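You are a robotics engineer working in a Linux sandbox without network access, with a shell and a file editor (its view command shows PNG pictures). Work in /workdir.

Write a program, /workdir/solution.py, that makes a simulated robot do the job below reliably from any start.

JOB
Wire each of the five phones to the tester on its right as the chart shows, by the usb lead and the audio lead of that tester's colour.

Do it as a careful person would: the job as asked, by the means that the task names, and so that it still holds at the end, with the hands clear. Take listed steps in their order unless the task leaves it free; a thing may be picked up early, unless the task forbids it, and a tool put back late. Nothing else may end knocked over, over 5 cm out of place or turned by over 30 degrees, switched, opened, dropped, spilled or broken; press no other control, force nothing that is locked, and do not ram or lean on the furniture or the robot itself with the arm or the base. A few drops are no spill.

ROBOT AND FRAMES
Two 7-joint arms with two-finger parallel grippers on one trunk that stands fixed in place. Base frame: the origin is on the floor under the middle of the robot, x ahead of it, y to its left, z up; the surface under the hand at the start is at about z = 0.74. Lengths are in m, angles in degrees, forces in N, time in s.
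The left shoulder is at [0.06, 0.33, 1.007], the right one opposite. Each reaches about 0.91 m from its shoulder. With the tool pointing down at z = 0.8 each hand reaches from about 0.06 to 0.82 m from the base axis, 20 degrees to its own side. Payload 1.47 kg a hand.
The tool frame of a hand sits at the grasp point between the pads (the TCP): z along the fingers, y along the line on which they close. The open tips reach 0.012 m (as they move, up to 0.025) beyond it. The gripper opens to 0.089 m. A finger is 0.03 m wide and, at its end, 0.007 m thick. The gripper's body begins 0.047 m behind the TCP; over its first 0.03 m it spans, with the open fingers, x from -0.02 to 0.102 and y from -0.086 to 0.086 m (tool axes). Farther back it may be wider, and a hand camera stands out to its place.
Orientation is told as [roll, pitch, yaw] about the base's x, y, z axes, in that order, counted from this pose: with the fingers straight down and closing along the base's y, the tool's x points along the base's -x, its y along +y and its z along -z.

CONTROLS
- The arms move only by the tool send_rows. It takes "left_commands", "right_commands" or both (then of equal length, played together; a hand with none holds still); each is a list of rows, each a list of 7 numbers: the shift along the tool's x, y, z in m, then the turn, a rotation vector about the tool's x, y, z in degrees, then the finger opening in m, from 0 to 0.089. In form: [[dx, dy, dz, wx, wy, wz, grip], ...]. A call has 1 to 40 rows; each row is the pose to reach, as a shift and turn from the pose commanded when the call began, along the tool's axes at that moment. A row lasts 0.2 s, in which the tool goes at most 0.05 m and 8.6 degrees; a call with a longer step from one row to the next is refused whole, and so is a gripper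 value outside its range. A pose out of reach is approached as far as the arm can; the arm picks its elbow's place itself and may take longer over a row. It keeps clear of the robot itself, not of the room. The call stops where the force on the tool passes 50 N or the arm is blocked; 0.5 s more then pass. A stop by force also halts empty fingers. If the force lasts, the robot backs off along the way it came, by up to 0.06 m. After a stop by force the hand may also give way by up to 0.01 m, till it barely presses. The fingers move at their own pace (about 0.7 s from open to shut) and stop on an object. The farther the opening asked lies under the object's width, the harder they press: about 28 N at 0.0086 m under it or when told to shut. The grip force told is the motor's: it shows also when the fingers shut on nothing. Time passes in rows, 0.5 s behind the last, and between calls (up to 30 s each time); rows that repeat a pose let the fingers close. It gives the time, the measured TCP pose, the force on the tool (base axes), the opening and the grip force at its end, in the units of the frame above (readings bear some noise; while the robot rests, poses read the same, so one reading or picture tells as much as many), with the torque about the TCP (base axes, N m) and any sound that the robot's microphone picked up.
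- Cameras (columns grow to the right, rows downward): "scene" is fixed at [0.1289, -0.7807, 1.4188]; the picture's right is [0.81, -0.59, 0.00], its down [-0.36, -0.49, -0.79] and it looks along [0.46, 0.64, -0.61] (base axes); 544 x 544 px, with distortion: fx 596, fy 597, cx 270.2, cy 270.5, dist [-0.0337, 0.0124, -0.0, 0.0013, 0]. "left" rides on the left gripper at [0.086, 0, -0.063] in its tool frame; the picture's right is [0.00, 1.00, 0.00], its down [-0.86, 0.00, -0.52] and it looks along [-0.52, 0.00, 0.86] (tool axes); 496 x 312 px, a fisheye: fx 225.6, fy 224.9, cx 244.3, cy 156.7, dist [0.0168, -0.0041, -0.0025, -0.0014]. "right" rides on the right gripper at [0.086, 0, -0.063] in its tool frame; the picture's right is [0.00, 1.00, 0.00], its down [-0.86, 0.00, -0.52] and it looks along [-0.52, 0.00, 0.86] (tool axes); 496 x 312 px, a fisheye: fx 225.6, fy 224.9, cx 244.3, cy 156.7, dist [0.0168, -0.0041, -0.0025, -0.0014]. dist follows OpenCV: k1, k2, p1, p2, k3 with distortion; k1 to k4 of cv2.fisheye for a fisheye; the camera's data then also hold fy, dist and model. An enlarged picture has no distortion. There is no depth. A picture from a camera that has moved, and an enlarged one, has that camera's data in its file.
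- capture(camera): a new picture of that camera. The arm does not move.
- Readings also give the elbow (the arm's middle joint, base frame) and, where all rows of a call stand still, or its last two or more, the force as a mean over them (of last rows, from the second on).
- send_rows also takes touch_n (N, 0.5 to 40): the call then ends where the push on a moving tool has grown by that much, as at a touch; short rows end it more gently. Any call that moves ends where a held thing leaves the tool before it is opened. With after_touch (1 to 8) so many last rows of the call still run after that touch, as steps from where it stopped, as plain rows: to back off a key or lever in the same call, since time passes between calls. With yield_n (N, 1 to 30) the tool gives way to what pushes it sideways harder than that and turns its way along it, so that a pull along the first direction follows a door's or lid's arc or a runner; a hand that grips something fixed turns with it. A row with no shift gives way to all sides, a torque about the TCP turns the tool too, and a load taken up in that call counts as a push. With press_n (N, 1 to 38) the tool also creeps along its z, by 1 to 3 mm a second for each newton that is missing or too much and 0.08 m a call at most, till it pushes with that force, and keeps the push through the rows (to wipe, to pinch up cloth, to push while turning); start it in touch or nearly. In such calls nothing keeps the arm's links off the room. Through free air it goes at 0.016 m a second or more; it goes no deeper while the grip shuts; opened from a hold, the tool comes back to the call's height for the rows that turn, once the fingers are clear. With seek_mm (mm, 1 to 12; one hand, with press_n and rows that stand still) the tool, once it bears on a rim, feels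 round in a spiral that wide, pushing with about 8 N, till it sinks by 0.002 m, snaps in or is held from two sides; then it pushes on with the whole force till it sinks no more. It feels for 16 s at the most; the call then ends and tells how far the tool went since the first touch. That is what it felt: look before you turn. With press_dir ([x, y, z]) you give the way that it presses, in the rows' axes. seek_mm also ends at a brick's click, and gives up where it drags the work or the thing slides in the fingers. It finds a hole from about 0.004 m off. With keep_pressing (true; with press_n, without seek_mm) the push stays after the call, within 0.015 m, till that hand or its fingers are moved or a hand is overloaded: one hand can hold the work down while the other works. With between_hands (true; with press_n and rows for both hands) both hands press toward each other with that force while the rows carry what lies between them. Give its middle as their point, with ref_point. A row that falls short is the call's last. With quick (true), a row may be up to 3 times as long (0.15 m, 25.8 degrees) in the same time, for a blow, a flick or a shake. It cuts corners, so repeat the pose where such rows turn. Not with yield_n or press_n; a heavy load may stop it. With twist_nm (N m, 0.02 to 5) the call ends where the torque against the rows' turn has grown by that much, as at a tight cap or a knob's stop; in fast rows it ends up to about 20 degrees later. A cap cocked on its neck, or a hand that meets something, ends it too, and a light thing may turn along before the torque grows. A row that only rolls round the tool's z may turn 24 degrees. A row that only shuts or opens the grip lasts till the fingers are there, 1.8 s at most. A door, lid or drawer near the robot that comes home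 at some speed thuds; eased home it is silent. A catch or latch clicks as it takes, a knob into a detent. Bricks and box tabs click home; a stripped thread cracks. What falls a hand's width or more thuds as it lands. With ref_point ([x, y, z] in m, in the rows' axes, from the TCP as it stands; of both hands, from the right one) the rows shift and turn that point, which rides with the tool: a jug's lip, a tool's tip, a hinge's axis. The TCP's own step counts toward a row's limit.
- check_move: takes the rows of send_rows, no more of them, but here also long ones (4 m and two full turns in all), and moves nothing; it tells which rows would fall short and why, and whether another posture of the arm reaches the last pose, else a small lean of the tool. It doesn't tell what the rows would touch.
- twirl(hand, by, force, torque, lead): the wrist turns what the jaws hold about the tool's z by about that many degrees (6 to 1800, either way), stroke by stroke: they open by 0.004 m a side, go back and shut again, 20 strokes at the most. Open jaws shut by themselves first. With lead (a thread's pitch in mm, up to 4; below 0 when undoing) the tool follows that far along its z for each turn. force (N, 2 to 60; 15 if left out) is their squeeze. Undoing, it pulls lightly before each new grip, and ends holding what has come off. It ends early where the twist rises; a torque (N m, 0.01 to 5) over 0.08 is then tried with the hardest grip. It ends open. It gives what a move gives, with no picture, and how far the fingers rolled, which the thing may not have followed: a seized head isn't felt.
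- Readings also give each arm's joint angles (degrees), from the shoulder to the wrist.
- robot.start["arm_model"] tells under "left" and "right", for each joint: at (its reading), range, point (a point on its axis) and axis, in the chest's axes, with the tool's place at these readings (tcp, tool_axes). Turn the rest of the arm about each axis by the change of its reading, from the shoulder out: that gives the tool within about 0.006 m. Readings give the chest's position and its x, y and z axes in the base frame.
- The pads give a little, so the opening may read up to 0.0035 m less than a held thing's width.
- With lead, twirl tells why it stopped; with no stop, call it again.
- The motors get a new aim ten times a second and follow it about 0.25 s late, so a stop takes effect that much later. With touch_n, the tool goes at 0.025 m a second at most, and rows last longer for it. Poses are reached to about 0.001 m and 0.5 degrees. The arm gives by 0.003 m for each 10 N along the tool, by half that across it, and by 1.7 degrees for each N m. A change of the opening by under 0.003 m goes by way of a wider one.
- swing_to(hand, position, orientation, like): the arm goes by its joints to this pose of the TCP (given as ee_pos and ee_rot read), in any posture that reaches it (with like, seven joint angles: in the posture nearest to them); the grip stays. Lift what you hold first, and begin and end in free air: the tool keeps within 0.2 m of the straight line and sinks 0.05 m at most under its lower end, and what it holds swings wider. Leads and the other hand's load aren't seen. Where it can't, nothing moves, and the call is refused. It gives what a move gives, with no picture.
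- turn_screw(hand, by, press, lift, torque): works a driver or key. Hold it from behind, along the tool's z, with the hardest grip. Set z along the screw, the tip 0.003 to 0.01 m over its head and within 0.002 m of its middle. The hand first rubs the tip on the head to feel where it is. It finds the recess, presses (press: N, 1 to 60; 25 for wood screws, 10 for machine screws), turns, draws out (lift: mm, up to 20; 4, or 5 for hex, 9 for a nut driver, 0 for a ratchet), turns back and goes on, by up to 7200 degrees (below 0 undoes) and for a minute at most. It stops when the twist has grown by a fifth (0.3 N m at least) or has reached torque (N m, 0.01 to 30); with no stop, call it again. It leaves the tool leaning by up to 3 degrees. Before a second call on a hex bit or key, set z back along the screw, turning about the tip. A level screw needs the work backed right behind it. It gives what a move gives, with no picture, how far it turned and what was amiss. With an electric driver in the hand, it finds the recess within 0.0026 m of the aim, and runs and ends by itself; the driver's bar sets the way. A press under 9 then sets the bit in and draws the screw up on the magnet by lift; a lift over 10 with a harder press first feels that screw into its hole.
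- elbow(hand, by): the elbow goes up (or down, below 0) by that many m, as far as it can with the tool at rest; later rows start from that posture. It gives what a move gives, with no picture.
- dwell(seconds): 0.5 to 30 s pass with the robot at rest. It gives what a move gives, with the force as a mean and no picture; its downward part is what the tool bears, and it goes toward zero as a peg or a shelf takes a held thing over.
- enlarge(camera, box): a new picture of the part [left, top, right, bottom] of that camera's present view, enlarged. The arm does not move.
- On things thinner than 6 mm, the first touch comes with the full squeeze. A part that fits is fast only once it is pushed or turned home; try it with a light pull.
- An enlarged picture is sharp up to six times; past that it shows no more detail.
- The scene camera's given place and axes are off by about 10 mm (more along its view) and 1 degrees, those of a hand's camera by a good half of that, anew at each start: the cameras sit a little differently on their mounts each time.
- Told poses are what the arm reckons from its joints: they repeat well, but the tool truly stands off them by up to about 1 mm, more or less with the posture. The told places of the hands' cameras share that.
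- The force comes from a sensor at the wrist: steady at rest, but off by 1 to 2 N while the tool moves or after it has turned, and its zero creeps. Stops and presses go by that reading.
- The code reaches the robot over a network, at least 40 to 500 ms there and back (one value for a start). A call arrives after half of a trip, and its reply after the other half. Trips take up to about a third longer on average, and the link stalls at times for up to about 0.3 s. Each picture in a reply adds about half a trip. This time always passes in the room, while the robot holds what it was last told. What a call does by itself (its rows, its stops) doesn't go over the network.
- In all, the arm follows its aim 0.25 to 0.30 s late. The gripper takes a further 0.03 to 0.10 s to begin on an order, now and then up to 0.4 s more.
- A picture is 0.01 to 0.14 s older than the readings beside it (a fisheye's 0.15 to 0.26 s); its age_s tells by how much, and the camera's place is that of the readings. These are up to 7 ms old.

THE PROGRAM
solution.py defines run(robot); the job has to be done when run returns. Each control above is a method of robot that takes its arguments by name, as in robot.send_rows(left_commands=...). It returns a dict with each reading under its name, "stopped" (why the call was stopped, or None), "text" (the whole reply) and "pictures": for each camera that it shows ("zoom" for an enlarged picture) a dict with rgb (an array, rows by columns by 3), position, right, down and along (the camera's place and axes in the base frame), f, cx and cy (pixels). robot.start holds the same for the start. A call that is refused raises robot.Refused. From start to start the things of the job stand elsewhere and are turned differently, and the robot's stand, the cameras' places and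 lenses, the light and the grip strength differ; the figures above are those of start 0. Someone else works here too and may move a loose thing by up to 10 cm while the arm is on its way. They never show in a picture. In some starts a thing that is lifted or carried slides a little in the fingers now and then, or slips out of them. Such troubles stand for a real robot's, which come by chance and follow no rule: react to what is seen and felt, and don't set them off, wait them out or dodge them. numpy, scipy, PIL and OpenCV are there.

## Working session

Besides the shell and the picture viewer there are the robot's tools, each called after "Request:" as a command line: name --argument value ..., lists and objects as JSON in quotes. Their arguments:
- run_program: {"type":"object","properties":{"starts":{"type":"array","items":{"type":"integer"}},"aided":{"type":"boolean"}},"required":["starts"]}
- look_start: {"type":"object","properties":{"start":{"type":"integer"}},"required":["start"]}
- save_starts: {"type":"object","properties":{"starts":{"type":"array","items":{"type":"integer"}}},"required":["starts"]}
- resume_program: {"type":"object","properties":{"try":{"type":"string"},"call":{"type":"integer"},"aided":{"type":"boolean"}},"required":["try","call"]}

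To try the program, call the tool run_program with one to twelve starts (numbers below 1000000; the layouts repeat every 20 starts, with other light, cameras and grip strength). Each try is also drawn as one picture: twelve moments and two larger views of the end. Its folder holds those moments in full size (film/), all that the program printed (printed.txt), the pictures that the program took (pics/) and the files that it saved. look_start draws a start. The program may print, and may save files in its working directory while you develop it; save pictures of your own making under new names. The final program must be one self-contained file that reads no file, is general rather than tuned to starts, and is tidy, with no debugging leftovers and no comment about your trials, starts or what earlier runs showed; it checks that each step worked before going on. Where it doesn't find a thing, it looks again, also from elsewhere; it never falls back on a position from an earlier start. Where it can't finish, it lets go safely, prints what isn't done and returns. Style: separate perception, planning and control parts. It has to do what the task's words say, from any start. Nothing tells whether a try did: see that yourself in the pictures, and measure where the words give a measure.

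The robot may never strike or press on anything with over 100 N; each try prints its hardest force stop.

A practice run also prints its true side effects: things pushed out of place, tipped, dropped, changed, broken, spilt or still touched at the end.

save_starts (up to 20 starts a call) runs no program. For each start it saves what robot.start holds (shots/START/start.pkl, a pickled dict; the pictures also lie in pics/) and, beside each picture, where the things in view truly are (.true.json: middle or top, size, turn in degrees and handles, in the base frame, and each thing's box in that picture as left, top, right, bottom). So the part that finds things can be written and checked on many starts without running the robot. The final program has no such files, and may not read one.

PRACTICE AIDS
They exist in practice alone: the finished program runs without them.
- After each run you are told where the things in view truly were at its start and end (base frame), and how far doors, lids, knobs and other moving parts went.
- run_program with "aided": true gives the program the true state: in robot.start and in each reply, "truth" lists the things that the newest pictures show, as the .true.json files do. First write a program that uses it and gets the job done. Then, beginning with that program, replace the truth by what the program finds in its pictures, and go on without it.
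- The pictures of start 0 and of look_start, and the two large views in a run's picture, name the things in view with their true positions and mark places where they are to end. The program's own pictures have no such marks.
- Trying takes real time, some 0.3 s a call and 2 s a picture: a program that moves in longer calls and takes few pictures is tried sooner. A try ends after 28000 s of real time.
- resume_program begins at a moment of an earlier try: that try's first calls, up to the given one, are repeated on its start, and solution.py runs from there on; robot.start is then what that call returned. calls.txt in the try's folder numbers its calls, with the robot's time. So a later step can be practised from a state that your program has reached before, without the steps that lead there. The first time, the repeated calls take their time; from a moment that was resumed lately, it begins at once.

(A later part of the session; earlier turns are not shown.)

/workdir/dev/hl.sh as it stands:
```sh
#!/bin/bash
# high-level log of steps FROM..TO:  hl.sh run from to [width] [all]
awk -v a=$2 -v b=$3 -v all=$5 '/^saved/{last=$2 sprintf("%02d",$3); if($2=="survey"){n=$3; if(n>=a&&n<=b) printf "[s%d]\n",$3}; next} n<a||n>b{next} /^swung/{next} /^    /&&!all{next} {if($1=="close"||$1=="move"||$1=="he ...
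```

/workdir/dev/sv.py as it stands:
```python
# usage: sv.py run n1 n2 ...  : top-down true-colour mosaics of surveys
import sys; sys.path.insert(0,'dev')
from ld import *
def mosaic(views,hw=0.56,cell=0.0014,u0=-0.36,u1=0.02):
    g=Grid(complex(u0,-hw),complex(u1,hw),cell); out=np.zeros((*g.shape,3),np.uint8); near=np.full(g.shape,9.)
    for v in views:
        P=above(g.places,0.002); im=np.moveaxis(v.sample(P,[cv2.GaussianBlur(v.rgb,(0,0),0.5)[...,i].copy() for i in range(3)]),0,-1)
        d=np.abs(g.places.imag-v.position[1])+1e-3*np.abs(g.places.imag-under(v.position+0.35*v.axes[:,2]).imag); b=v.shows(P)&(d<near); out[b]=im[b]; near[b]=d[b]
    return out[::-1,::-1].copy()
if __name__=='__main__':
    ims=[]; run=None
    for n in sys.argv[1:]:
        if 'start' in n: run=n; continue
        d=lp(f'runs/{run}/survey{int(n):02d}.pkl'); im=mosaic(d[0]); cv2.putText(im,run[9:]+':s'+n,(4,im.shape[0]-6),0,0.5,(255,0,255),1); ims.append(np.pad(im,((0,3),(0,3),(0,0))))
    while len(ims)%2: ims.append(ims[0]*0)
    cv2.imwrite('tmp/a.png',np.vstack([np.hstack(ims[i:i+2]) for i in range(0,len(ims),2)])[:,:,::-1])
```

```bash
cd /workdir && python3 dev/an.py '013_start20' '013_start21' '013_start36' '013_start25'
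```

```text
== 013_start20:  rup/l rut/l but/r bup/r rap/l
  s6 0.2 MOVE rat/lb c6 (-115.0,237.6) ; rat/l gat/r gap/l yap/l yat/r gup/r gut/r pat/r pap/r
  s16 6.9 MOVE bat/rb c16 (-95.0,-240.4) ;
  s17 7.0 MOVE yup/lb c17 (-95.0,234.3) ; yup/l
  s19 6.2 yut/l c19 !!lead is caught or has slipped ; yut/r
  s21 9.3 MOVE bat/rb c21 (-75.0,-224.4) ; bap/r
  s23 5.3 bat/r c23 !!lead is caught or has slipped ;
  s24 1.8 bat/r c24 !!lead is caught or has slipped ;
  s25 5.4 bat/r c25 !!lead is caught or has slipped ;
  s26 9.0 bat/r c26 !!lead is caught or has slipped ;
  s27 8.4 MOVE bat/rb c27 (-75.0,-288.4) !!lead is caught or has slipped ;
  s28 6.6 MOVE bat/rb c28 (-100.0,-212.4) ;
  s29 -2.8 bat/r c29 !!fingers did not get just the plug ;
  s30 0.7 bat/r c30 h18 DROOP-12 PUSH-F[-1.2] ok ;
  s31 7.1 MOVE pup/rr c31 (-105.0,-341.1) ; pup/r
  s33 -4.0 put/r c33 h20 ok GAPS yellow [('audio', (1.1)), ('audio', (1.3)), ('wide', (0.4)), ('small', (0.8))] PUSH-F[-0.6] GAPS purple [('audio', (1.4)), ('wide', (-0.6)), ('audio', (0.4)), ('small', (-0.4))] PUSH-F[0.0] ;
== 013_start21:  rat/l rap/l rup/l rut/l but/r bup/r gup/r gut/r bap/r bat/r gat/r
  s12 -2.0 gap/l c12 !!fingers did not get just the plug ;
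  s13 1.6 gap/l c13 h12 DROOP7 ok ; yut/l yup/l yap/l
  s17 6.4 MOVE yat/lc c17 (-60.0,91.6) ;
  s18 5.8 yat/l c18 !!fingers did not get down to the table ;
  s19 6.1 yat/r c19 !!fingers did not get down to the table ;
  s20 9.5 MOVE yat/lc c20 (-100.0,39.6) !!lead is no longer where it was ;
  s21 9.8 MOVE yat/lc c21 (-100.0,127.6) !!lead is caught or has slipped ;
  s22 6.9 MOVE yat/lc c22 (-85.0,87.6) !!fingers did not get just that lead ;
  s23 8.5 MOVE yat/lc c23 (-85.0,103.6) ; yat/l
  s25 8.6 MOVE put/rb c25 (-95.0,-310.5) !!fingers did not get just that lead ;
  s26 11.0 MOVE pap/rr c26 (-70.0,-324.0) ; pap/r pat/r
  s29 8.1 MOVE pup/rr c29 (-95.0,-353.1) ; pup/r
  s31 -3.5 put/r c31 h20 ok GAPS yellow [('small', (0.3)), ('audio', (0.0)), ('wide', (1.4)), ('audio', (0.0))] PUSH-F[0.0] ;
== 013_start25:  put/r
  s2 -2.1 pup/r c2 h2 PUSH-F[-13.5] !!plug did not go in ; pup/r pat/r
  s5 0.2 MOVE pap/rb c5 (-65.0,-221.6) ; pap/r rat/l rap/l rup/l
  s10 -2.5 rut/l c10 !!fingers did not get down to the table ;
  s11 0.5 MOVE rut/lb c11 (-100.0,253.5) ; rut/l but/r bup/r yap/l yat/l gat/l gap/l
  s19 5.2 bap/r c19 !!lead is caught or has slipped ;
  s20 6.6 MOVE gut/rb c20 (-95.0,-42.5) ; bat/r bap/r
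  s23 7.1 MOVE yup/lr c23 (-100.0,172.9) ; yut/l yup/l
  s26 9.7 MOVE gut/lb c26 (-100.0,-66.5) ;
  s27 11.3 gut/r c27 h20 DROOP5 ok ;
  s28 9.7 MOVE gup/lc c28 (-60.0,16.3) !!lead is no longer where it was ;
  s29 11.1 MOVE gup/lc c29 (-60.0,12.3) !!lead is no longer where it was ;
  s30 14.9 MOVE gup/lc c30 (-60.0,12.3) !!lead is caught or has slipped ;
  s31 19.5 MOVE gup/lc c31 (-60.0,12.3) !!lead is caught or has slipped ;
  s32 12.1 MOVE gup/lc c32 (-60.0,12.3) !!lead is no longer where it was ;
  s33 13.5 MOVE gup/lc c33 (-60.0,12.3) !!lead is no longer where it was ;
  s34 22.2 MOVE gup/lc c34 (-60.0,12.3) !!lead is caught or has slipped ;
  s35 14.6 MOVE gup/lc c35 (-60.0,12.3) !!lead is no longer where it was ;
  s36 14.7 MOVE gup/lc c36 (-60.0,12.3) !!lead is no longer where it was ;
  s37 16.1 MOVE gup/lc c37 (-60.0,12.3) !!lead is no longer where it was ;
  s38 17.9 MOVE gup/lc c38 (-60.0,12.3) !!lead is no longer where it was ;
  s39 NONE ;
  s40 NONE ;
  s41 NONE ;
== 013_start36:  put/r pup/r pat/r pap/r gup/r gut/r but/r
  s8 -3.7 bup/r c8 !!lead is caught or has slipped ;
  s9 -1.5 bup/l c9 !!fingers did not get just the plug ;
  s10 1.1 bup/r c10 !!lead is caught or has slipped ; bup/l rup/l rut/l rat/l
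  s15 4.0 MOVE rap/lc c15 (-85.0,314.4) !!fingers did not get just that lead ; yap/l yat/r
  s18 6.0 MOVE rap/lc c18 (-95.0,310.4) ;
  s19 6.4 MOVE gap/lb c19 (-75.0,70.4) ;
  s20 6.9 MOVE bat/rb c20 (-100.0,-248.4) ;
  s21 7.2 gap/r c21 h14 DROOP6 ok ;
  s22 7.3 MOVE yup/lb c22 (-100.0,266.3) ; rap/l
  s24 6.2 yup/l c24 !!lead is caught or has slipped ;
  s25 9.7 MOVE bap/rb c25 (-85.0,-151.6) ;
  s26 10.4 MOVE gat/lc c26 (-100.0,-22.4) ; gat/r bat/r bap/r
  s30 17.0 MOVE yup/lr c30 (-100.0,172.9) ; yut/l
  s32 -2.0 yup/l c32 !!fingers did not get down to the table ;
  s33 1.5 yup/l c33 h20 DROOP6 ok GAPS green [('wide', (2.7))] PUSH-F[1.1] ;
```

```bash
cd /workdir && dev/hl.sh 013_start20 19 19 260 1 | cut -c1-250; dev/hl.sh 013_start20 23 24 260 1 | cut -c1-250 | grep -B1 SETB;  dev/hl.sh 013_start36 8 10 260 1 | grep -B1 SETB; dev/hl.sh 013_start25 19 19 260 1 | grep -B1 SETB; python3 dev/sv.py 013_start20 19 23 013_start36 8 24 013_start25 19 28
```

```text
[s19]
leads [('yu', [('(-130.2,349.9)', 40)]), ('ba', [('(-0.2,-182.3)', -7), ('(-96.4,-243.7)', 24)])]
offers Pyut/l:6.2 Mbat/rb:9.2 Pbat/r:10.3 Mpup/rc:10.9 Mpup/rc:11.2 Mpup/rc:11.4 Mpup/rc:11.7 Mpup/rc:11.7 Mpup/rc:11.9 Mpup/rc:12.0 Mpup/rc:12.2 Mpup/rc:12.2 Mpup/rc:12.4 Mpup/rc:12.5
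    l 715.9 9 [-133.8 346.9 75.0 0.0 0.0 40.4] err [-1.4 0.1 0.1 0.2 0.1 0.2] F [ 0.5 -1.   0.3] w 59.7 [-84  49  93 135 -57  64 -94] e1.20   
close19 close yut/l was (-130.2,349.9) 40 [('(-129.5,350.2)', 40, '27.4x16.1 m0.17')]
grasp open 25.1 0.003 [40.  0.]
    l 719.4 8 [-132.7 347.4 8.0 0.0 0.0 39.9] err [0.6 0.1 0.7 0.2 0.1 0.2] F [ 0.7 -1.1  0.6] w 24.4 [-76  51  80 136 -66  57 -91] e1.18   
    l 721.1 3 [-132.7 347.4 3.0 0.0 0.0 39.9] err [0.5 -0.0 0.3 0.2 0.1 0.2] F [0.  0.1 0.2] w 24.4 [-75  52  78 136 -67  57 -90] e1.18   
    l 722.7 2 [-132.7 347.4 3.0 0.0 0.0 39.9] err [0.5 -0.0 0.5 0.2 0.1 0.2] F [-0.1  0.  -0.2] w 15.9 [-75  52  78 136 -67  57 -90] e1.18   
    l 731.5 10 [-63.6 131.5 35.5 0.0 0.0 0.0] err [-20.5 71.1 10.9 0.2 0.1 13.0] F [ 0.1  2.2 -0.6] w 15.9 [ -48   54   79  119  -61   66 -106] e1.17 stopped in row 7 (left hand): the force on the tool changed by as much as was asked; the commanded p
SETBACK yut/l the lead is caught or has slipped
    l 734.5 3 [-84.1 202.6 2.0 0.2 0.1 13.0] err [-0.6 -1.3 4.8 0.0 0.0 -0.1] F [1.1 1.3 2.3] w 15.9 [ -45   56   73  119  -66   62 -104] e1.16 stopped in row 3 (left hand): the force on the tool changed by as much as was asked; the commanded pose no
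    l 737.0 5 [-84.7 201.3 75.0 0.2 0.1 12.9] err [-0.6 0.7 -0.2 0.0 -0.1 0.0] F [ 0.2 -0.1  0.1] w 21.2 [ -50   51   82  118  -57   67 -108] e1.18   
    l 739.8 9 [-140.0 240.0 280.0 0.0 15.0 0.0] err [-1.3 0.8 -0.8 -0.2 -0.3 0.1] F [0.3 0.1 0.2] w 88.7 [ -56   47  103   98  -34  104 -130] e1.22   
    r 739.8 9 [-140.0 -240.0 280.0 0.0 15.0 0.0] err [0.3 -0.5 0.1 0.1 -0.1 0.2] F [ 0.1 -0.1  0.3] w 88.7 [ -72   40  104  101  -30  102 -144] e1.24   
    r 865.2 10 [-63.6 -216.4 35.3 0.0 0.0 0.0] err [-32.4 -77.4 10.2 0.0 0.1 -25.3] F [ 1.1 -2.5  0.7] w 9.6 [ -78   57   85  128  -65   67 -112] e1.16 stopped in row 5 (right hand): the force on the tool changed by as much as was asked; the commande
SETBACK bat/r the lead is caught or has slipped
--
    r 892.3 11 [-63.4 -216.4 35.6 0.0 0.0 0.0] err [-33.8 -78.5 10.5 -0.1 -0.5 -46.5] F [ 1.9 -3.3  0.2] w 9.6 [-77  48  82 129 -59  60 -93] e1.20 stopped in row 4 (right hand): the force on the tool changed by as much as was asked; the commanded pos
SETBACK bat/r the lead is caught or has slipped
    r 304.1 8 [-63.8 -125.7 35.5 0.0 0.0 0.0] err [1.9 76.4 9.5 0.0 -0.3 30.4] F [-0.3  0.3 -0.3] w 12.4 [ -48   52   80  124  -61   63 -146] e1.18 stopped in row 3 (right hand): the force on the tool changed by as much as was asked; the commanded pose now l  
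SETBACK bup/r the lead is caught or has slipped
--
    l 325.9 2 [-58.2 -54.0 5.9 0.0 -11.0 35.3] err [0.3 -0.5 0.3 0.3 0.0 0.1] F [ 0.   0.  -0.1] w 0.0 [ 21  58  46  78 -55  66 -66] e1.13   
SETBACK bup/l the fingers did not get just the plug
--
    r 348.7 8 [-62.9 -125.7 35.4 0.0 0.0 0.0] err [2.9 51.7 9.9 0.1 -0.3 25.2] F [ 1.2  1.7 -1. ] w 12.4 [ -52   50   80  125  -60   61 -144] e1.19 stopped in row 4 (right hand): the force on the tool changed by as much as was asked; the commanded pose now l  
SETBACK bup/r the lead is caught or has slipped
    r 538.3 10 [-63.7 -99.6 35.3 0.0 0.0 0.0] err [-92.0 -241.9 -29.3 0.1 -0.2 0.0] F [ 0.4 -2.4  0.3] w 9.9 [ -57   38   58  122  -47   46 -148] e1.22 stopped in row 1 (right hand): the force on the tool changed by as much as was asked; the commanded pose now
SETBACK bap/r the lead is caught or has slipped
```

View /workdir/tmp/a.png

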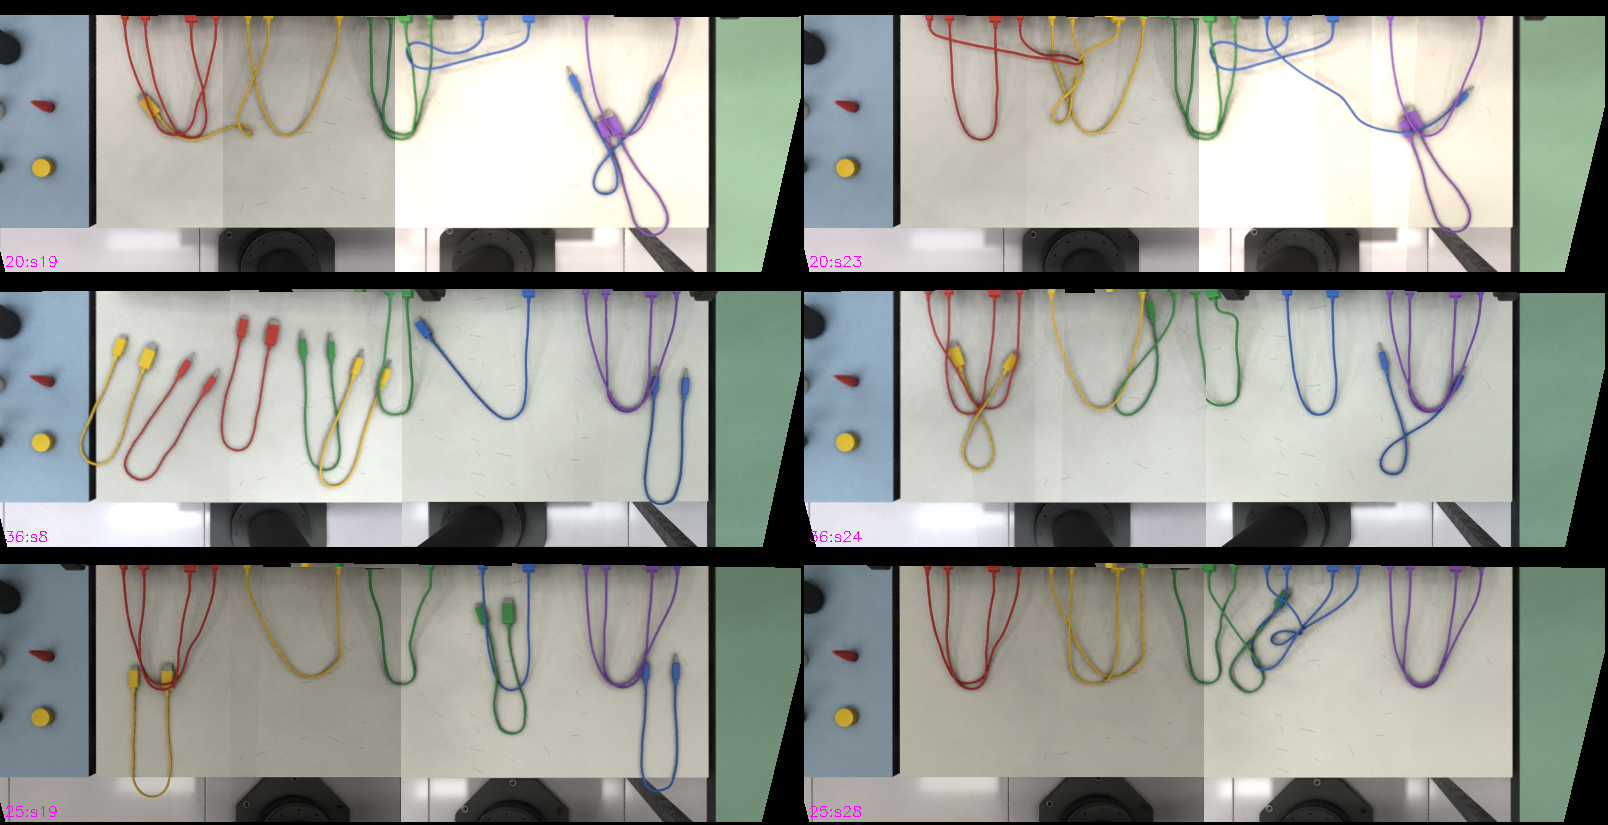

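```bash
cd /workdir && for r in runs/013_*; do echo $r; grep -B2 '^SETBACK.*caught' $r/log.txt | grep -v '^--' | awk '/^SETB/{print "     ",$2; next} {match($0,/F \[[^]]*\] w [0-9.]*/); f=substr($0,RSTART,RLENGTH); match($0,/stopped in row [0-9]*[^:]*: .{0,30}/); s=substr($0,RSTART+11,RLENGTH-11); gsub(/\(.*\)/,"",s); printf "%s %s | ",f,s}' ; done | cut -c1-200
```

```text
runs/013_start20
F [-0.1  0.  -0.2] w 15.9  | F [ 0.1  2.2 -0.6] w 15.9 row 7 : the force on the tool changed  |       yut/l
F [ 0.3 -0.4  0.3] w 9.6  | F [ 1.1 -2.5  0.7] w 9.6 row 5 : the force on the tool changed  |       bat/r
F [ 0.9 -1.   2.3] w 9.6  | F [ 1.9 -3.3  0.2] w 9.6 row 4 : the force on the tool changed  |       bat/r
F [-1.1 -2.2  1.4] w 9.6  | F [ 1.2 -3.1  0.1] w 9.6 row 5 : the force on the tool changed  |       bat/r
F [-0.1 -0.4  0.4] w 9.9  | F [ 2.6 -3.8  0.3] w 9.9 row 5 : the force on the tool changed  |       bat/r
F [-0.1  0.3  0.8] w 9.9  | F [ 1.4 -3.8  1.3] w 9.9 row 11 : the force on the tool changed  |       bat/rb
runs/013_start21
F [0.1 0.4 0. ] w 1.5  | F [ 1.8  0.2 -0.4] w 1.5 row 1 : the force on the tool changed  |       yat/lc
runs/013_start23
F [ 0.2 -0.5  0.3] w 2.4  | F [2.7 1.9 0.3] w 2.4 row 9 : the force on the tool changed  |       yup/lc
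F [-0.2  0.3  0.1] w 9.5  | F [ 1.1 -3.3 -0.8] w 9.5 row 5 : the force on the tool changed  |       yap/l
F [ 1.5 -0.3  0.9] w 1.7  | F [-0.1 -0.4  0.3] w 1.7 row 1 : the force on the tool changed  |       yat/lc
F [ 0.4 -0.4  0.4] w 2.4  | F [-0.5  0.2  0.1] w 2.4 row 2 : the force on the tool changed  |       yat/lc
F [0.  0.1 0.1] w 9.5  | F [-0.3 -0.6 -1.6] w 9.5 row 2 : the force on the tool changed  |       bap/r
F [ 0.1 -0.1  0.1] w 9.5  | F [ 1.2 -3.3 -1.2] w 9.5 row 3 : the force on the tool changed  |       bap/r
F [ 0.2  0.1 -0.1] w 8.2  | F [-0.3  2.5 -0.2] w 8.2  |       rut/r
F [ 0.1  0.  -0.1] w 8.2  | F [-0.5  1.7 -0.2] w 8.2  |       rut/r
F [-0.3 -0.1  0.2] w 1.7  | F [ 0.8  0.  -0.1] w 1.7 row 2 : the force on the tool changed  |       gap/lc
F [ 0.  -0.3  0.3] w 3.1  | F [ 1.8  0.3 -0.3] w 3.1 row 2 : the force on the tool changed  |       gap/lc
F [ 0.3 -0.2 -0.2] w 2.4  | F [ 2.4 -1.8  0.5] w 2.4 row 2 : the force on the tool changed  |       gut/lc
runs/013_start25
F [ 0.5 -0.3  0.3] w 9.1  | F [ 0.4 -2.4  0.3] w 9.9 row 1 : the force on the tool changed  |       bap/r
F [ 0.3 -0.4  0.2] w 2.1  | F [ 2.2 -1.4  0.1] w 2.1 row 2 : the force on the tool changed  |       gup/lc
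F [ 0.  -0.1 -0.1] w 2.1  | F [ 2.6 -1.6  0.6] w 2.1 row 1 : the force on the tool changed  |       gup/lc
F [ 0.  -0.3  0.3] w 2.1  | F [ 2.5 -1.8  0.1] w 2.1 row 1 : the force on the tool changed  |       gup/lc
runs/013_start27
F [0.  0.1 0. ] w 9.6  | F [ 0.  -3.1 -1.3] w 9.6 row 4 : the force on the tool changed  |       yap/l
F [1.  0.  0.7] w 9.6  | F [ 0.2  0.8 -0.3] w 9.6 row 6 : the force on the tool changed  |       rap/lb
F [ 0.1 -0.1  0.1] w 1.9  | F [2.5 0.7 0.5] w 1.9 row 2 : the force on the tool changed  |       yup/lc
F [ 0.  -0.1  0. ] w 1.9  | F [2.8 1.  1.1] w 1.9 row 2 : the force on the tool changed  |       yup/lc
F [0.4 0.1 0. ] w 1.5  | F [ 1.   0.2 -0.3] w 1.5 row 1 : the force on the tool changed  |       yup/lc
F [ 0.   0.  -0.2] w 1.5  | F [-0.7 -0.1  0. ] w 1.5 row 1 : the force on the tool changed  |       yup/lc
runs/013_start31
runs/013_start32
F [ 0.1 -0.3  0.1] w 9.6  | F [-0.7  0.6 -0.3] w 9.2 row 2 : the held thing left the tool;  |       rap/l
F [0.  0.2 0.2] w 15.8  | F [ 0.   2.9 -0.7] w 15.8 row 7 : the force on the tool changed  |       yut/l
F [0.  0.1 0.1] w 2.6  | F [ 2.3 -1.5 -1.2] w 2.6 row 3 : the force on the tool changed  |       pap/rr
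F [0.5 0.7 1.8] w 3.3  | F [ 3.  -1.7 -1.3] w 3.3 row 3 : the force on the tool changed  |       pat/rr
F [ 0.3 -0.4  0.2] w 2.3  | F [ 1.1  0.  -0.8] w 2.3 row 4 : the force on the tool changed  |       pat/rr
F [ 0.4  0.8 -0.4] w 8.3  | F [ 1.6  2.  -0.9] w 8.3 row 6 : the force on the tool changed  |       pat/rb
runs/013_start36
F [ 0.1  0.  -0.1] w 12.4  | F [-0.3  0.3 -0.3] w 12.4 row 3 : the force on the tool changed  |       bup/r
F [-0.3  0.8  0.5] w 11.9  | F [ 1.2  1.7 -1. ] w 12.4 row 4 : the force on the tool changed  |       bup/r
F [-0.1  0.1 -0.1] w 12.4  | F [ 0.1 -0.2 -0.2] w 1.9 row 4 : the force on the tool changed  |       yup/l
```

```bash
cd /workdir && python3 dev/an.py '013_start23' '013_start27' '013_start31' '013_start32' | sed 's/lead is caught or has slipped/caught/; s/fingers did not get //; s/lead is no longer where it was/gone/' | cut -c1-150
```

```text
== 013_start23:  put/r pup/r pat/r pap/r but/r bup/r gup/r gut/r rat/l rap/l rup/l rut/l gat/r gap/l yut/r
  s16 5.0 MOVE yup/lc c16 (-95.0,202.3) !!caught ;
  s17 5.7 MOVE yup/lc c17 (-115.0,194.3) ;
  s18 -4.0 yup/l c18 h16 PUSH-F[-4.7] SEEK-T[0.0] ;
  s19 4.9 yap/l c19 !!caught ;
  s20 3.9 yap/r c20 h17 PUSH-F[-1.4] ok ;
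  s21 6.8 MOVE bat/rb c21 (-100.0,-232.4) ; bat/r
  s23 13.7 MOVE yat/lc c23 (-80.0,103.6) !!gone ;
  s24 9.7 MOVE yat/lc c24 (-80.0,103.6) !!caught ;
  s25 12.2 MOVE yat/lc c25 (-80.0,103.6) !!caught ;
  s26 10.0 MOVE yat/lc c26 (-80.0,103.6) ;
  s27 -1.8 yat/r c27 h19 PUSH-F[-0.8] PUSH-F[-3.6] PUSH-F[-6.1] !!plug did not go in ;
  s28 -3.5 yat/l c28 h20 PUSH-F[-1.7] ok ;
  s29 16.2 MOVE bap/rc c29 (-75.0,-155.6) ;
  s30 -1.0 bap/r c30 !!caught ;
  s31 12.7 MOVE bap/rc c31 (-95.0,-139.6) ;
  s32 -1.9 bap/r c32 !!caught ;
  s33 1.8 bap/r c33 !!down to the table ;
  s34 4.9 bap/r c34 h21 ok GAPS red [('audio', None), ('audio', (2.9)), ('wide', (6.4)), ('small', None)] PUSH-F[-0.6] GAPS red [('audio', None), ('au
  s35 3.8 rut/l c35 !!plug lay on its side ;
  s36 1.0 rut/r c36 !!caught ;
  s37 3.5 rut/l c37 !!plug lay on its side ;
  s38 3.7 MOVE rat/lc c38 (-100.0,241.6) ;
  s39 4.8 MOVE gap/lc c39 (-100.0,38.4) !!gone ;
  s40 6.0 MOVE rut/lb c40 (-75.0,281.5) ;
  s41 0.0 rut/l c41 !!plug lay on its side ;
  s42 0.7 rut/r c42 !!caught ;
  s43 -4.0 rat/l c43 h22 PUSH-F[-12.9] SEEK-F[-5.5] PUSH-F[-6.3] ok ;
  s44 6.6 MOVE gap/lc c44 (-110.0,34.4) ;
  s45 9.7 MOVE gap/lc c45 (-95.0,18.4) !!gone ;
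  s46 9.7 MOVE rup/lb c46 (-95.0,392.3) !!gone ;
  s47 11.3 MOVE yap/lc c47 (-75.0,188.4) ; yup/l yap/l
  s50 12.0 MOVE gap/lc c50 (-80.0,58.4) !!caught ;
  s51 13.1 MOVE rup/lr c51 (-100.0,342.9) !!gone ;
  s52 13.1 MOVE rup/lr c52 (-100.0,338.9) !!gone ;
  s53 13.6 MOVE rup/lc c53 (-85.0,400.3) !!gone ;
  s54 13.1 MOVE rup/lr c54 (-100.0,338.9) !!gone ;
  s55 14.9 MOVE rup/lb c55 (-95.0,392.3) !!gone ;
  s56 17.4 MOVE gap/lc c56 (-80.0,58.4) !!caught ;
  s57 11.0 MOVE gap/lc c57 (-80.0,62.4) !!gone ;
  s58 20.0 MOVE gap/lc c58 (-80.0,62.4) !!gone ;
  s59 20.9 MOVE gap/lc c59 (-80.0,62.4) !!gone ;
  s60 23.0 MOVE gap/lc c60 (-80.0,62.4) !!gone ;
  s61 24.8 MOVE gap/lc c61 (-80.0,62.4) !!gone ;
  s62 19.5 MOVE gap/lc c62 (-80.0,62.4) !!gone ;
  s63 24.1 MOVE gap/lc c63 (-80.0,62.4) !!gone ;
  s64 NONE ;
  s65 NONE ;
  s66 NONE GAPS yellow [('small', (0.9)), ('wide', (0.2)), ('audio', (0.2)), ('audio', (2.9))] PUSH-F[-0.6] GAPS green [('wide', (1.6)), ('small', (-1
  s67 4.9 MOVE gut/lc c64 (-95.0,-38.5) ;
  s68 9.6 MOVE gut/lc c65 (-100.0,21.5) !!caught ; gut/r
  s70 NONE ;
  s71 NONE ;
  s72 NONE ;
== 013_start27:  but/r bup/r bap/r
  s4 -4.0 bat/r c4 h4 PUSH-F[-9.9] SEEK-T[1.2] ; rup/l rut/l
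  s7 5.0 gat/r c7 h7 DROOP-6 PUSH-F[-13.5] SEEK-F[-5.4] ok ;
  s8 -4.0 gap/r c8 !!just the plug ; gap/l
  s10 2.6 yap/l c10 !!caught ;
  s11 5.2 yap/r c11 h9 PUSH-F[-12.0] SEEK-F[-2.8] ok ; yat/l
  s13 5.1 yut/l c13 !!just the plug ; rat/l
  s15 -1.9 rap/l c15 !!down to the table ; yup/l
  s17 1.9 rap/l c17 !!plug cannot be taken as it lies ;
  s18 2.7 MOVE rap/lb c18 (-80.0,386.4) !!caught ;
  s19 4.3 MOVE yut/lc c19 (-80.0,163.5) !!just that lead ;
  s20 5.7 MOVE yut/lc c20 (-75.0,159.5) ; yut/l
  s22 0.8 MOVE rap/lb c22 (-115.0,358.4) ; rap/l pat/r
  s25 1.8 MOVE pap/rb c25 (-85.0,-241.6) ;
  s26 -2.7 pap/r c26 h16 DROOP7 PUSH-F[3.6] PUSH-F[3.8] PUSH-F[0.2] !!plug did not go in ; pap/r gup/r
  s29 -2.5 gut/r c29 !!down to the table ;
  s30 4.4 MOVE gut/lc c30 (-100.0,-62.5) ; gut/r
  s32 7.9 MOVE pup/rb c32 (-65.0,-291.7) ;
  s33 1.6 pup/r c33 h20 DROOP6 ok ;
  s34 5.4 MOVE put/rb c34 (-90.0,-310.5) ;
  s35 -4.0 put/r c35 h21 ok GAPS red [('wide', None), ('small', (0.3)), ('audio', (0.3)), ('audio', (0.0))] GAPS red [('wide', None)] GAPS red [('wide
  s36 5.0 MOVE rut/lc c36 (-60.0,289.5) ; rut/l
  s38 7.3 MOVE gap/lc c38 (-90.0,54.4) !!gone ;
  s39 0.5 MOVE gap/lb c39 (-115.0,78.4) ;
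  s40 -2.1 gap/l c40 h23 DROOP6 PUSH-F[-2.7] ok ;
  s41 11.1 MOVE yup/lc c41 (-90.0,174.3) !!just that lead ;
  s42 13.3 MOVE yup/lc c42 (-95.0,242.3) !!caught ;
  s43 17.6 MOVE yup/lc c43 (-95.0,242.3) !!gone ;
  s44 18.4 MOVE yup/lc c44 (-95.0,178.3) !!caught ;
  s45 21.5 MOVE yup/lc c45 (-95.0,178.3) ;
  s46 13.3 MOVE yup/lc c46 (-100.0,126.3) !!caught ;
  s47 11.8 MOVE yup/lc c47 (-100.0,126.3) !!down to the table ;
  s48 14.8 MOVE yup/lc c48 (-100.0,130.3) !!caught ;
  s49 15.8 MOVE yup/lc c49 (-100.0,130.3) ;
  s50 NONE ;
  s51 NONE ;
  s52 NONE GAPS yellow [('audio', None), ('wide', None), ('audio', (0.0))] GAPS yellow [('audio', None), ('wide', None)] GAPS yellow [('audio', None),
  s54 NONE ;
  s55 NONE ;
  s56 NONE ;
== 013_start31:  rat/l rap/l rup/l
  s4 1.9 MOVE rut/lb c4 (-100.0,245.5) ; rut/l pup/r put/r pat/r
  s9 0.2 MOVE pap/rb c9 (-90.0,-217.6) ;
  s10 3.1 MOVE pap/rb c10 (-70.0,-237.6) ; pap/r yap/l yat/r gup/r gut/r but/r bup/r bap/r
  s19 5.1 MOVE bat/rc c19 (-60.0,-224.4) ;
  s20 -1.6 bat/r c20 !!just the plug ;
  s21 2.0 bat/r c21 h16 DROOP12 ok ;
  s22 7.1 MOVE gat/lb c22 (-100.0,-34.4) ;
  s23 8.9 MOVE yup/lb c23 (-95.0,234.3) ;
  s24 10.1 MOVE gap/lr c24 (-100.0,8.0) ; gap/l
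  s26 -2.3 gat/r c26 h18 DROOP-6 PUSH-F[-1.0] ok ;
  s27 10.4 yup/r c27 h19 DROOP18 PUSH-F[-6.6] SEEK-T[1.0] ;
  s28 6.1 yut/l c28 !!lead has slipped ;
  s29 7.7 MOVE yut/lc c29 (-85.0,139.5) !!just that lead ;
  s30 9.5 MOVE yut/lc c30 (-70.0,143.5) !!just that lead ;
  s31 11.2 MOVE yut/lc c31 (-70.0,143.5) !!gone ;
  s32 12.3 MOVE yut/lc c32 (-75.0,143.5) !!just that lead ;
  s33 12.7 MOVE yut/lc c33 (-65.0,143.5) !!gone ;
  s34 13.7 MOVE yut/lc c34 (-70.0,143.5) ;
  s35 -2.7 yut/l c35 h20 ok GAPS red [('wide', (0.2)), ('audio', (0.4)), ('audio', (0.4)), ('small', None)] GAPS red [('small', None)] GAPS red [('sma
  s36 -4.0 rup/l c36 !!just the plug ;
  s37 -0.5 rup/l c37 !!just the plug ;
  s38 3.0 rup/l c38 !!just the plug ;
  s39 3.4 MOVE rup/lb c39 (-110.0,352.3) !!just that lead ;
  s40 6.5 rup/l c40 !!just the plug ;
  s41 7.3 MOVE rup/lc c41 (-110.0,352.3) !!just that lead ;
  s42 9.1 MOVE rup/lc c42 (-110.0,352.3) ;
  s43 -2.6 rup/l c43 h21 DROOP10 ok ;
== 013_start32:  rup/l rut/l put/r pup/r rat/l
  s6 -1.6 rap/l c6 h6 DROOP6 PUSH-F[-1.5] PUSH-F[-4.9] PUSH-F[-7.1] !!caught ; rap/l
  s8 2.3 yut/l c8 !!caught ; yup/l
  s10 3.7 MOVE yut/lc c10 (-60.0,159.5) !!just that lead ;
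  s11 5.4 MOVE yut/lc c11 (-60.0,155.5) ; yut/l yap/l yat/l gup/l gut/r
  s17 6.9 MOVE pap/rb c17 (-80.0,-233.6) ;
  s18 7.0 MOVE but/rb c18 (-65.0,-144.5) ; but/r
  s20 6.9 MOVE bup/rc c20 (-60.0,-97.7) !!just that lead ;
  s21 8.4 MOVE bup/lc c21 (-60.0,-97.7) ; bup/r
  s23 6.7 MOVE gat/lb c23 (-100.0,-38.4) ; bap/r
  s25 6.2 bat/r c25 !!down to the table ;
  s26 6.9 MOVE bat/rc c26 (-65.0,-252.4) ; bat/r gat/r
  s29 6.7 gap/l c29 !!down to the table ;
  s30 6.9 MOVE gap/lc c30 (-85.0,74.4) !!just that lead ;
  s31 8.4 MOVE gap/lc c31 (-80.0,70.4) ; gap/l
  s33 11.2 MOVE pap/rr c33 (-105.0,-320.0) !!caught ;
  s34 17.3 MOVE pat/rr c34 (-100.0,-316.0) !!caught ;
  s35 15.6 MOVE pat/rr c35 (-100.0,-308.0) !!caught ;
  s36 10.2 MOVE pap/rr c36 (-95.0,-368.0) ; pap/r
  s38 10.5 MOVE pat/rc c38 (-85.0,-318.4) ;
  s39 11.5 MOVE pat/rb c39 (-65.0,-374.4) !!caught ;
  s40 11.1 MOVE pat/rb c40 (-60.0,-390.4) !!down to the table ;
  s41 16.8 MOVE pat/rc c41 (-60.0,-374.4) ;
  s42 -3.2 pat/r c42 h21 ok GAPS blue [('wide', (0.1)), ('small', (0.4)), ('audio', (2.6)), ('audio', (0.3))] GAPS blue [('audio', (3.3))] ;
```

```bash
cd /workdir && python3 dev/sv.py 013_start20 1 013_start21 1 013_start23 1 013_start25 1 013_start27 1 013_start31 1 013_start32 1 013_start36 1; ls runs; cat dev/ik.py
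```

```text
002_start0
003_start0
004_start0
005_start0
006_start0
007_start0
008_start0
009_start11
009_start19
009_start2
009_start7
010_start0
011_start1
011_start11
011_start12
011_start16
011_start3
011_start7
012_start0
012_start1
012_start11
012_start12
012_start3
012_start7
013_start20
013_start21
013_start23
013_start25
013_start27
013_start31
013_start32
013_start36
import sys; sys.path.insert(0,'dev')
from ld import *
d=pickle.load(open('shots/0/start.pkl','rb'))
def fk(side,q):
    m=d['arm_model'][side]; R=np.eye(3); t=np.zeros(3); pts=[]
    for a,p,ax,qq in zip(m['at'],m['point'],m['axis'],q):
        p=np.array(p); pts.append(R@p+t)
        r=Rotation.from_rotvec(np.array(ax)/np.linalg.norm(ax)*np.radians(qq-a)).as_matrix()
        t=R@(p-r@p)+t; R=R@r
    c=np.array([0,0,1.007])
    return R@np.array(m['tcp'])+t+c, R@np.array(m['tool_axes']).T, [p+c for p in pts]
def swivel(side,pts):
    s,e,w=pts[0],pts[3],pts[4]; n=(w-s)/np.linalg.norm(w-s); up=UP-n*(n@UP); up/=np.linalg.norm(up); out=np.cross(up,n)*SIDES[side]
    return np.degrees(np.arctan2((e-s)@out,(e-s)@up))
def ik(side,pose,sw,q0):
    tcp,ax=tool_frame(pose)
    def f(q):
        p,R,pts=fk(side,q); return np.r_[(p-tcp)*100,Rotation.from_matrix(R@ax.T).as_rotvec()*20,(swivel(side,pts)-sw)/10]
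    r=least_squares(f,q0); return r.x,r.cost,fk(side,r.x)[2][3]
if __name__=='__main__':
  for side,sg in SIDES.items():
    for sw in (25,40):
        print(side,sw)
        q0=[-67,25,91,112,-26,70,-146]
        for name,(x,y,z,yaw,pitch) in dict(look=(0.40,0.25,1.03,0,-15),survey=(0.48,0.24,1.02,0,15),surv_out=(0.41,0.39,1.02,0,15),surv_in=(0.57,0.09,1.02,0,15),out_far=(0.69,0.52,0.772,0,-8),out_near=(0.5,0.52,0.74,0,0),mid=(0.6,0.0,0.77,0,0),bend_near=(0.22,0.1,0.74,90,0),bend_out=(0.25,0.55,0.74,90,0),park=(0.45,0.6,1.02,0,15)).items():
            q,c,e=ik(side,pose_at(complex(x,sg*y),z,sg*yaw*DEG,pitch*DEG),sw,q0); print('  %-10s'%name,q.round(0),'%.1g'%c,e.round(2))
```

View /workdir/tmp/a.png

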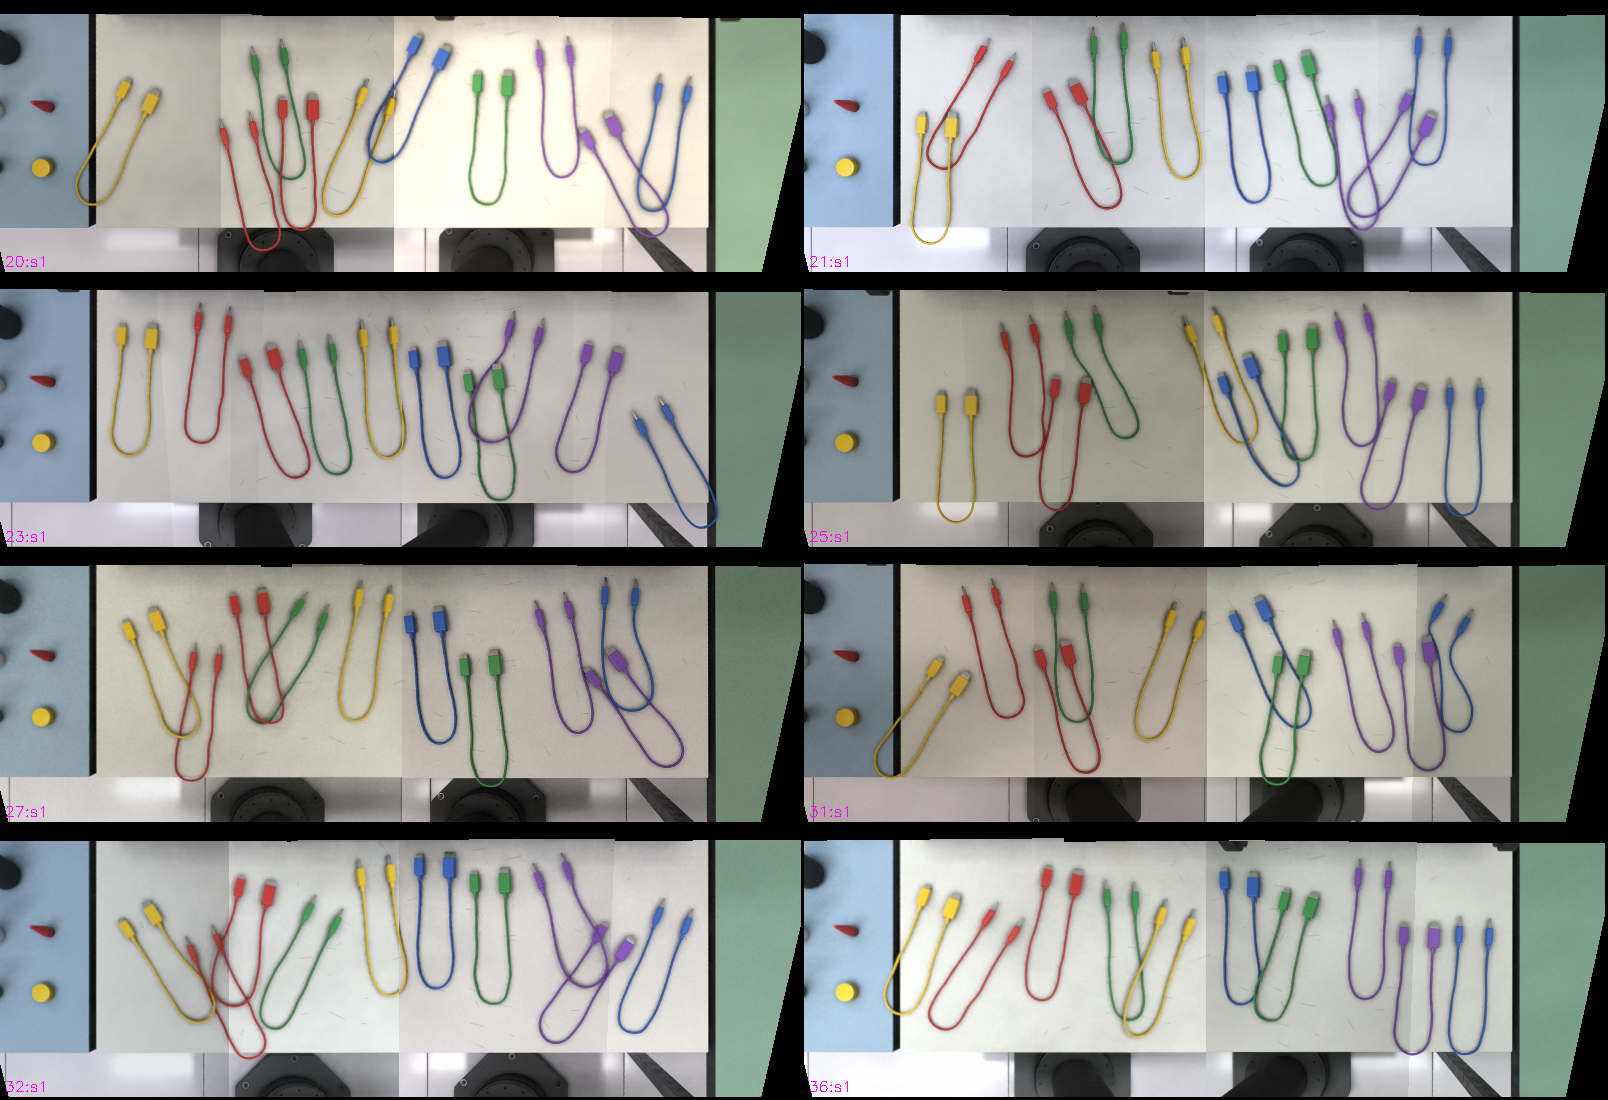

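```bash
cd /workdir && python3 dev/sv.py 013_start23 2 3 5 7 9 11 13 15 013_start21 12 14; python3 -c "import mujoco" 2>&1 | tail -1
```

```text
(no output)
```

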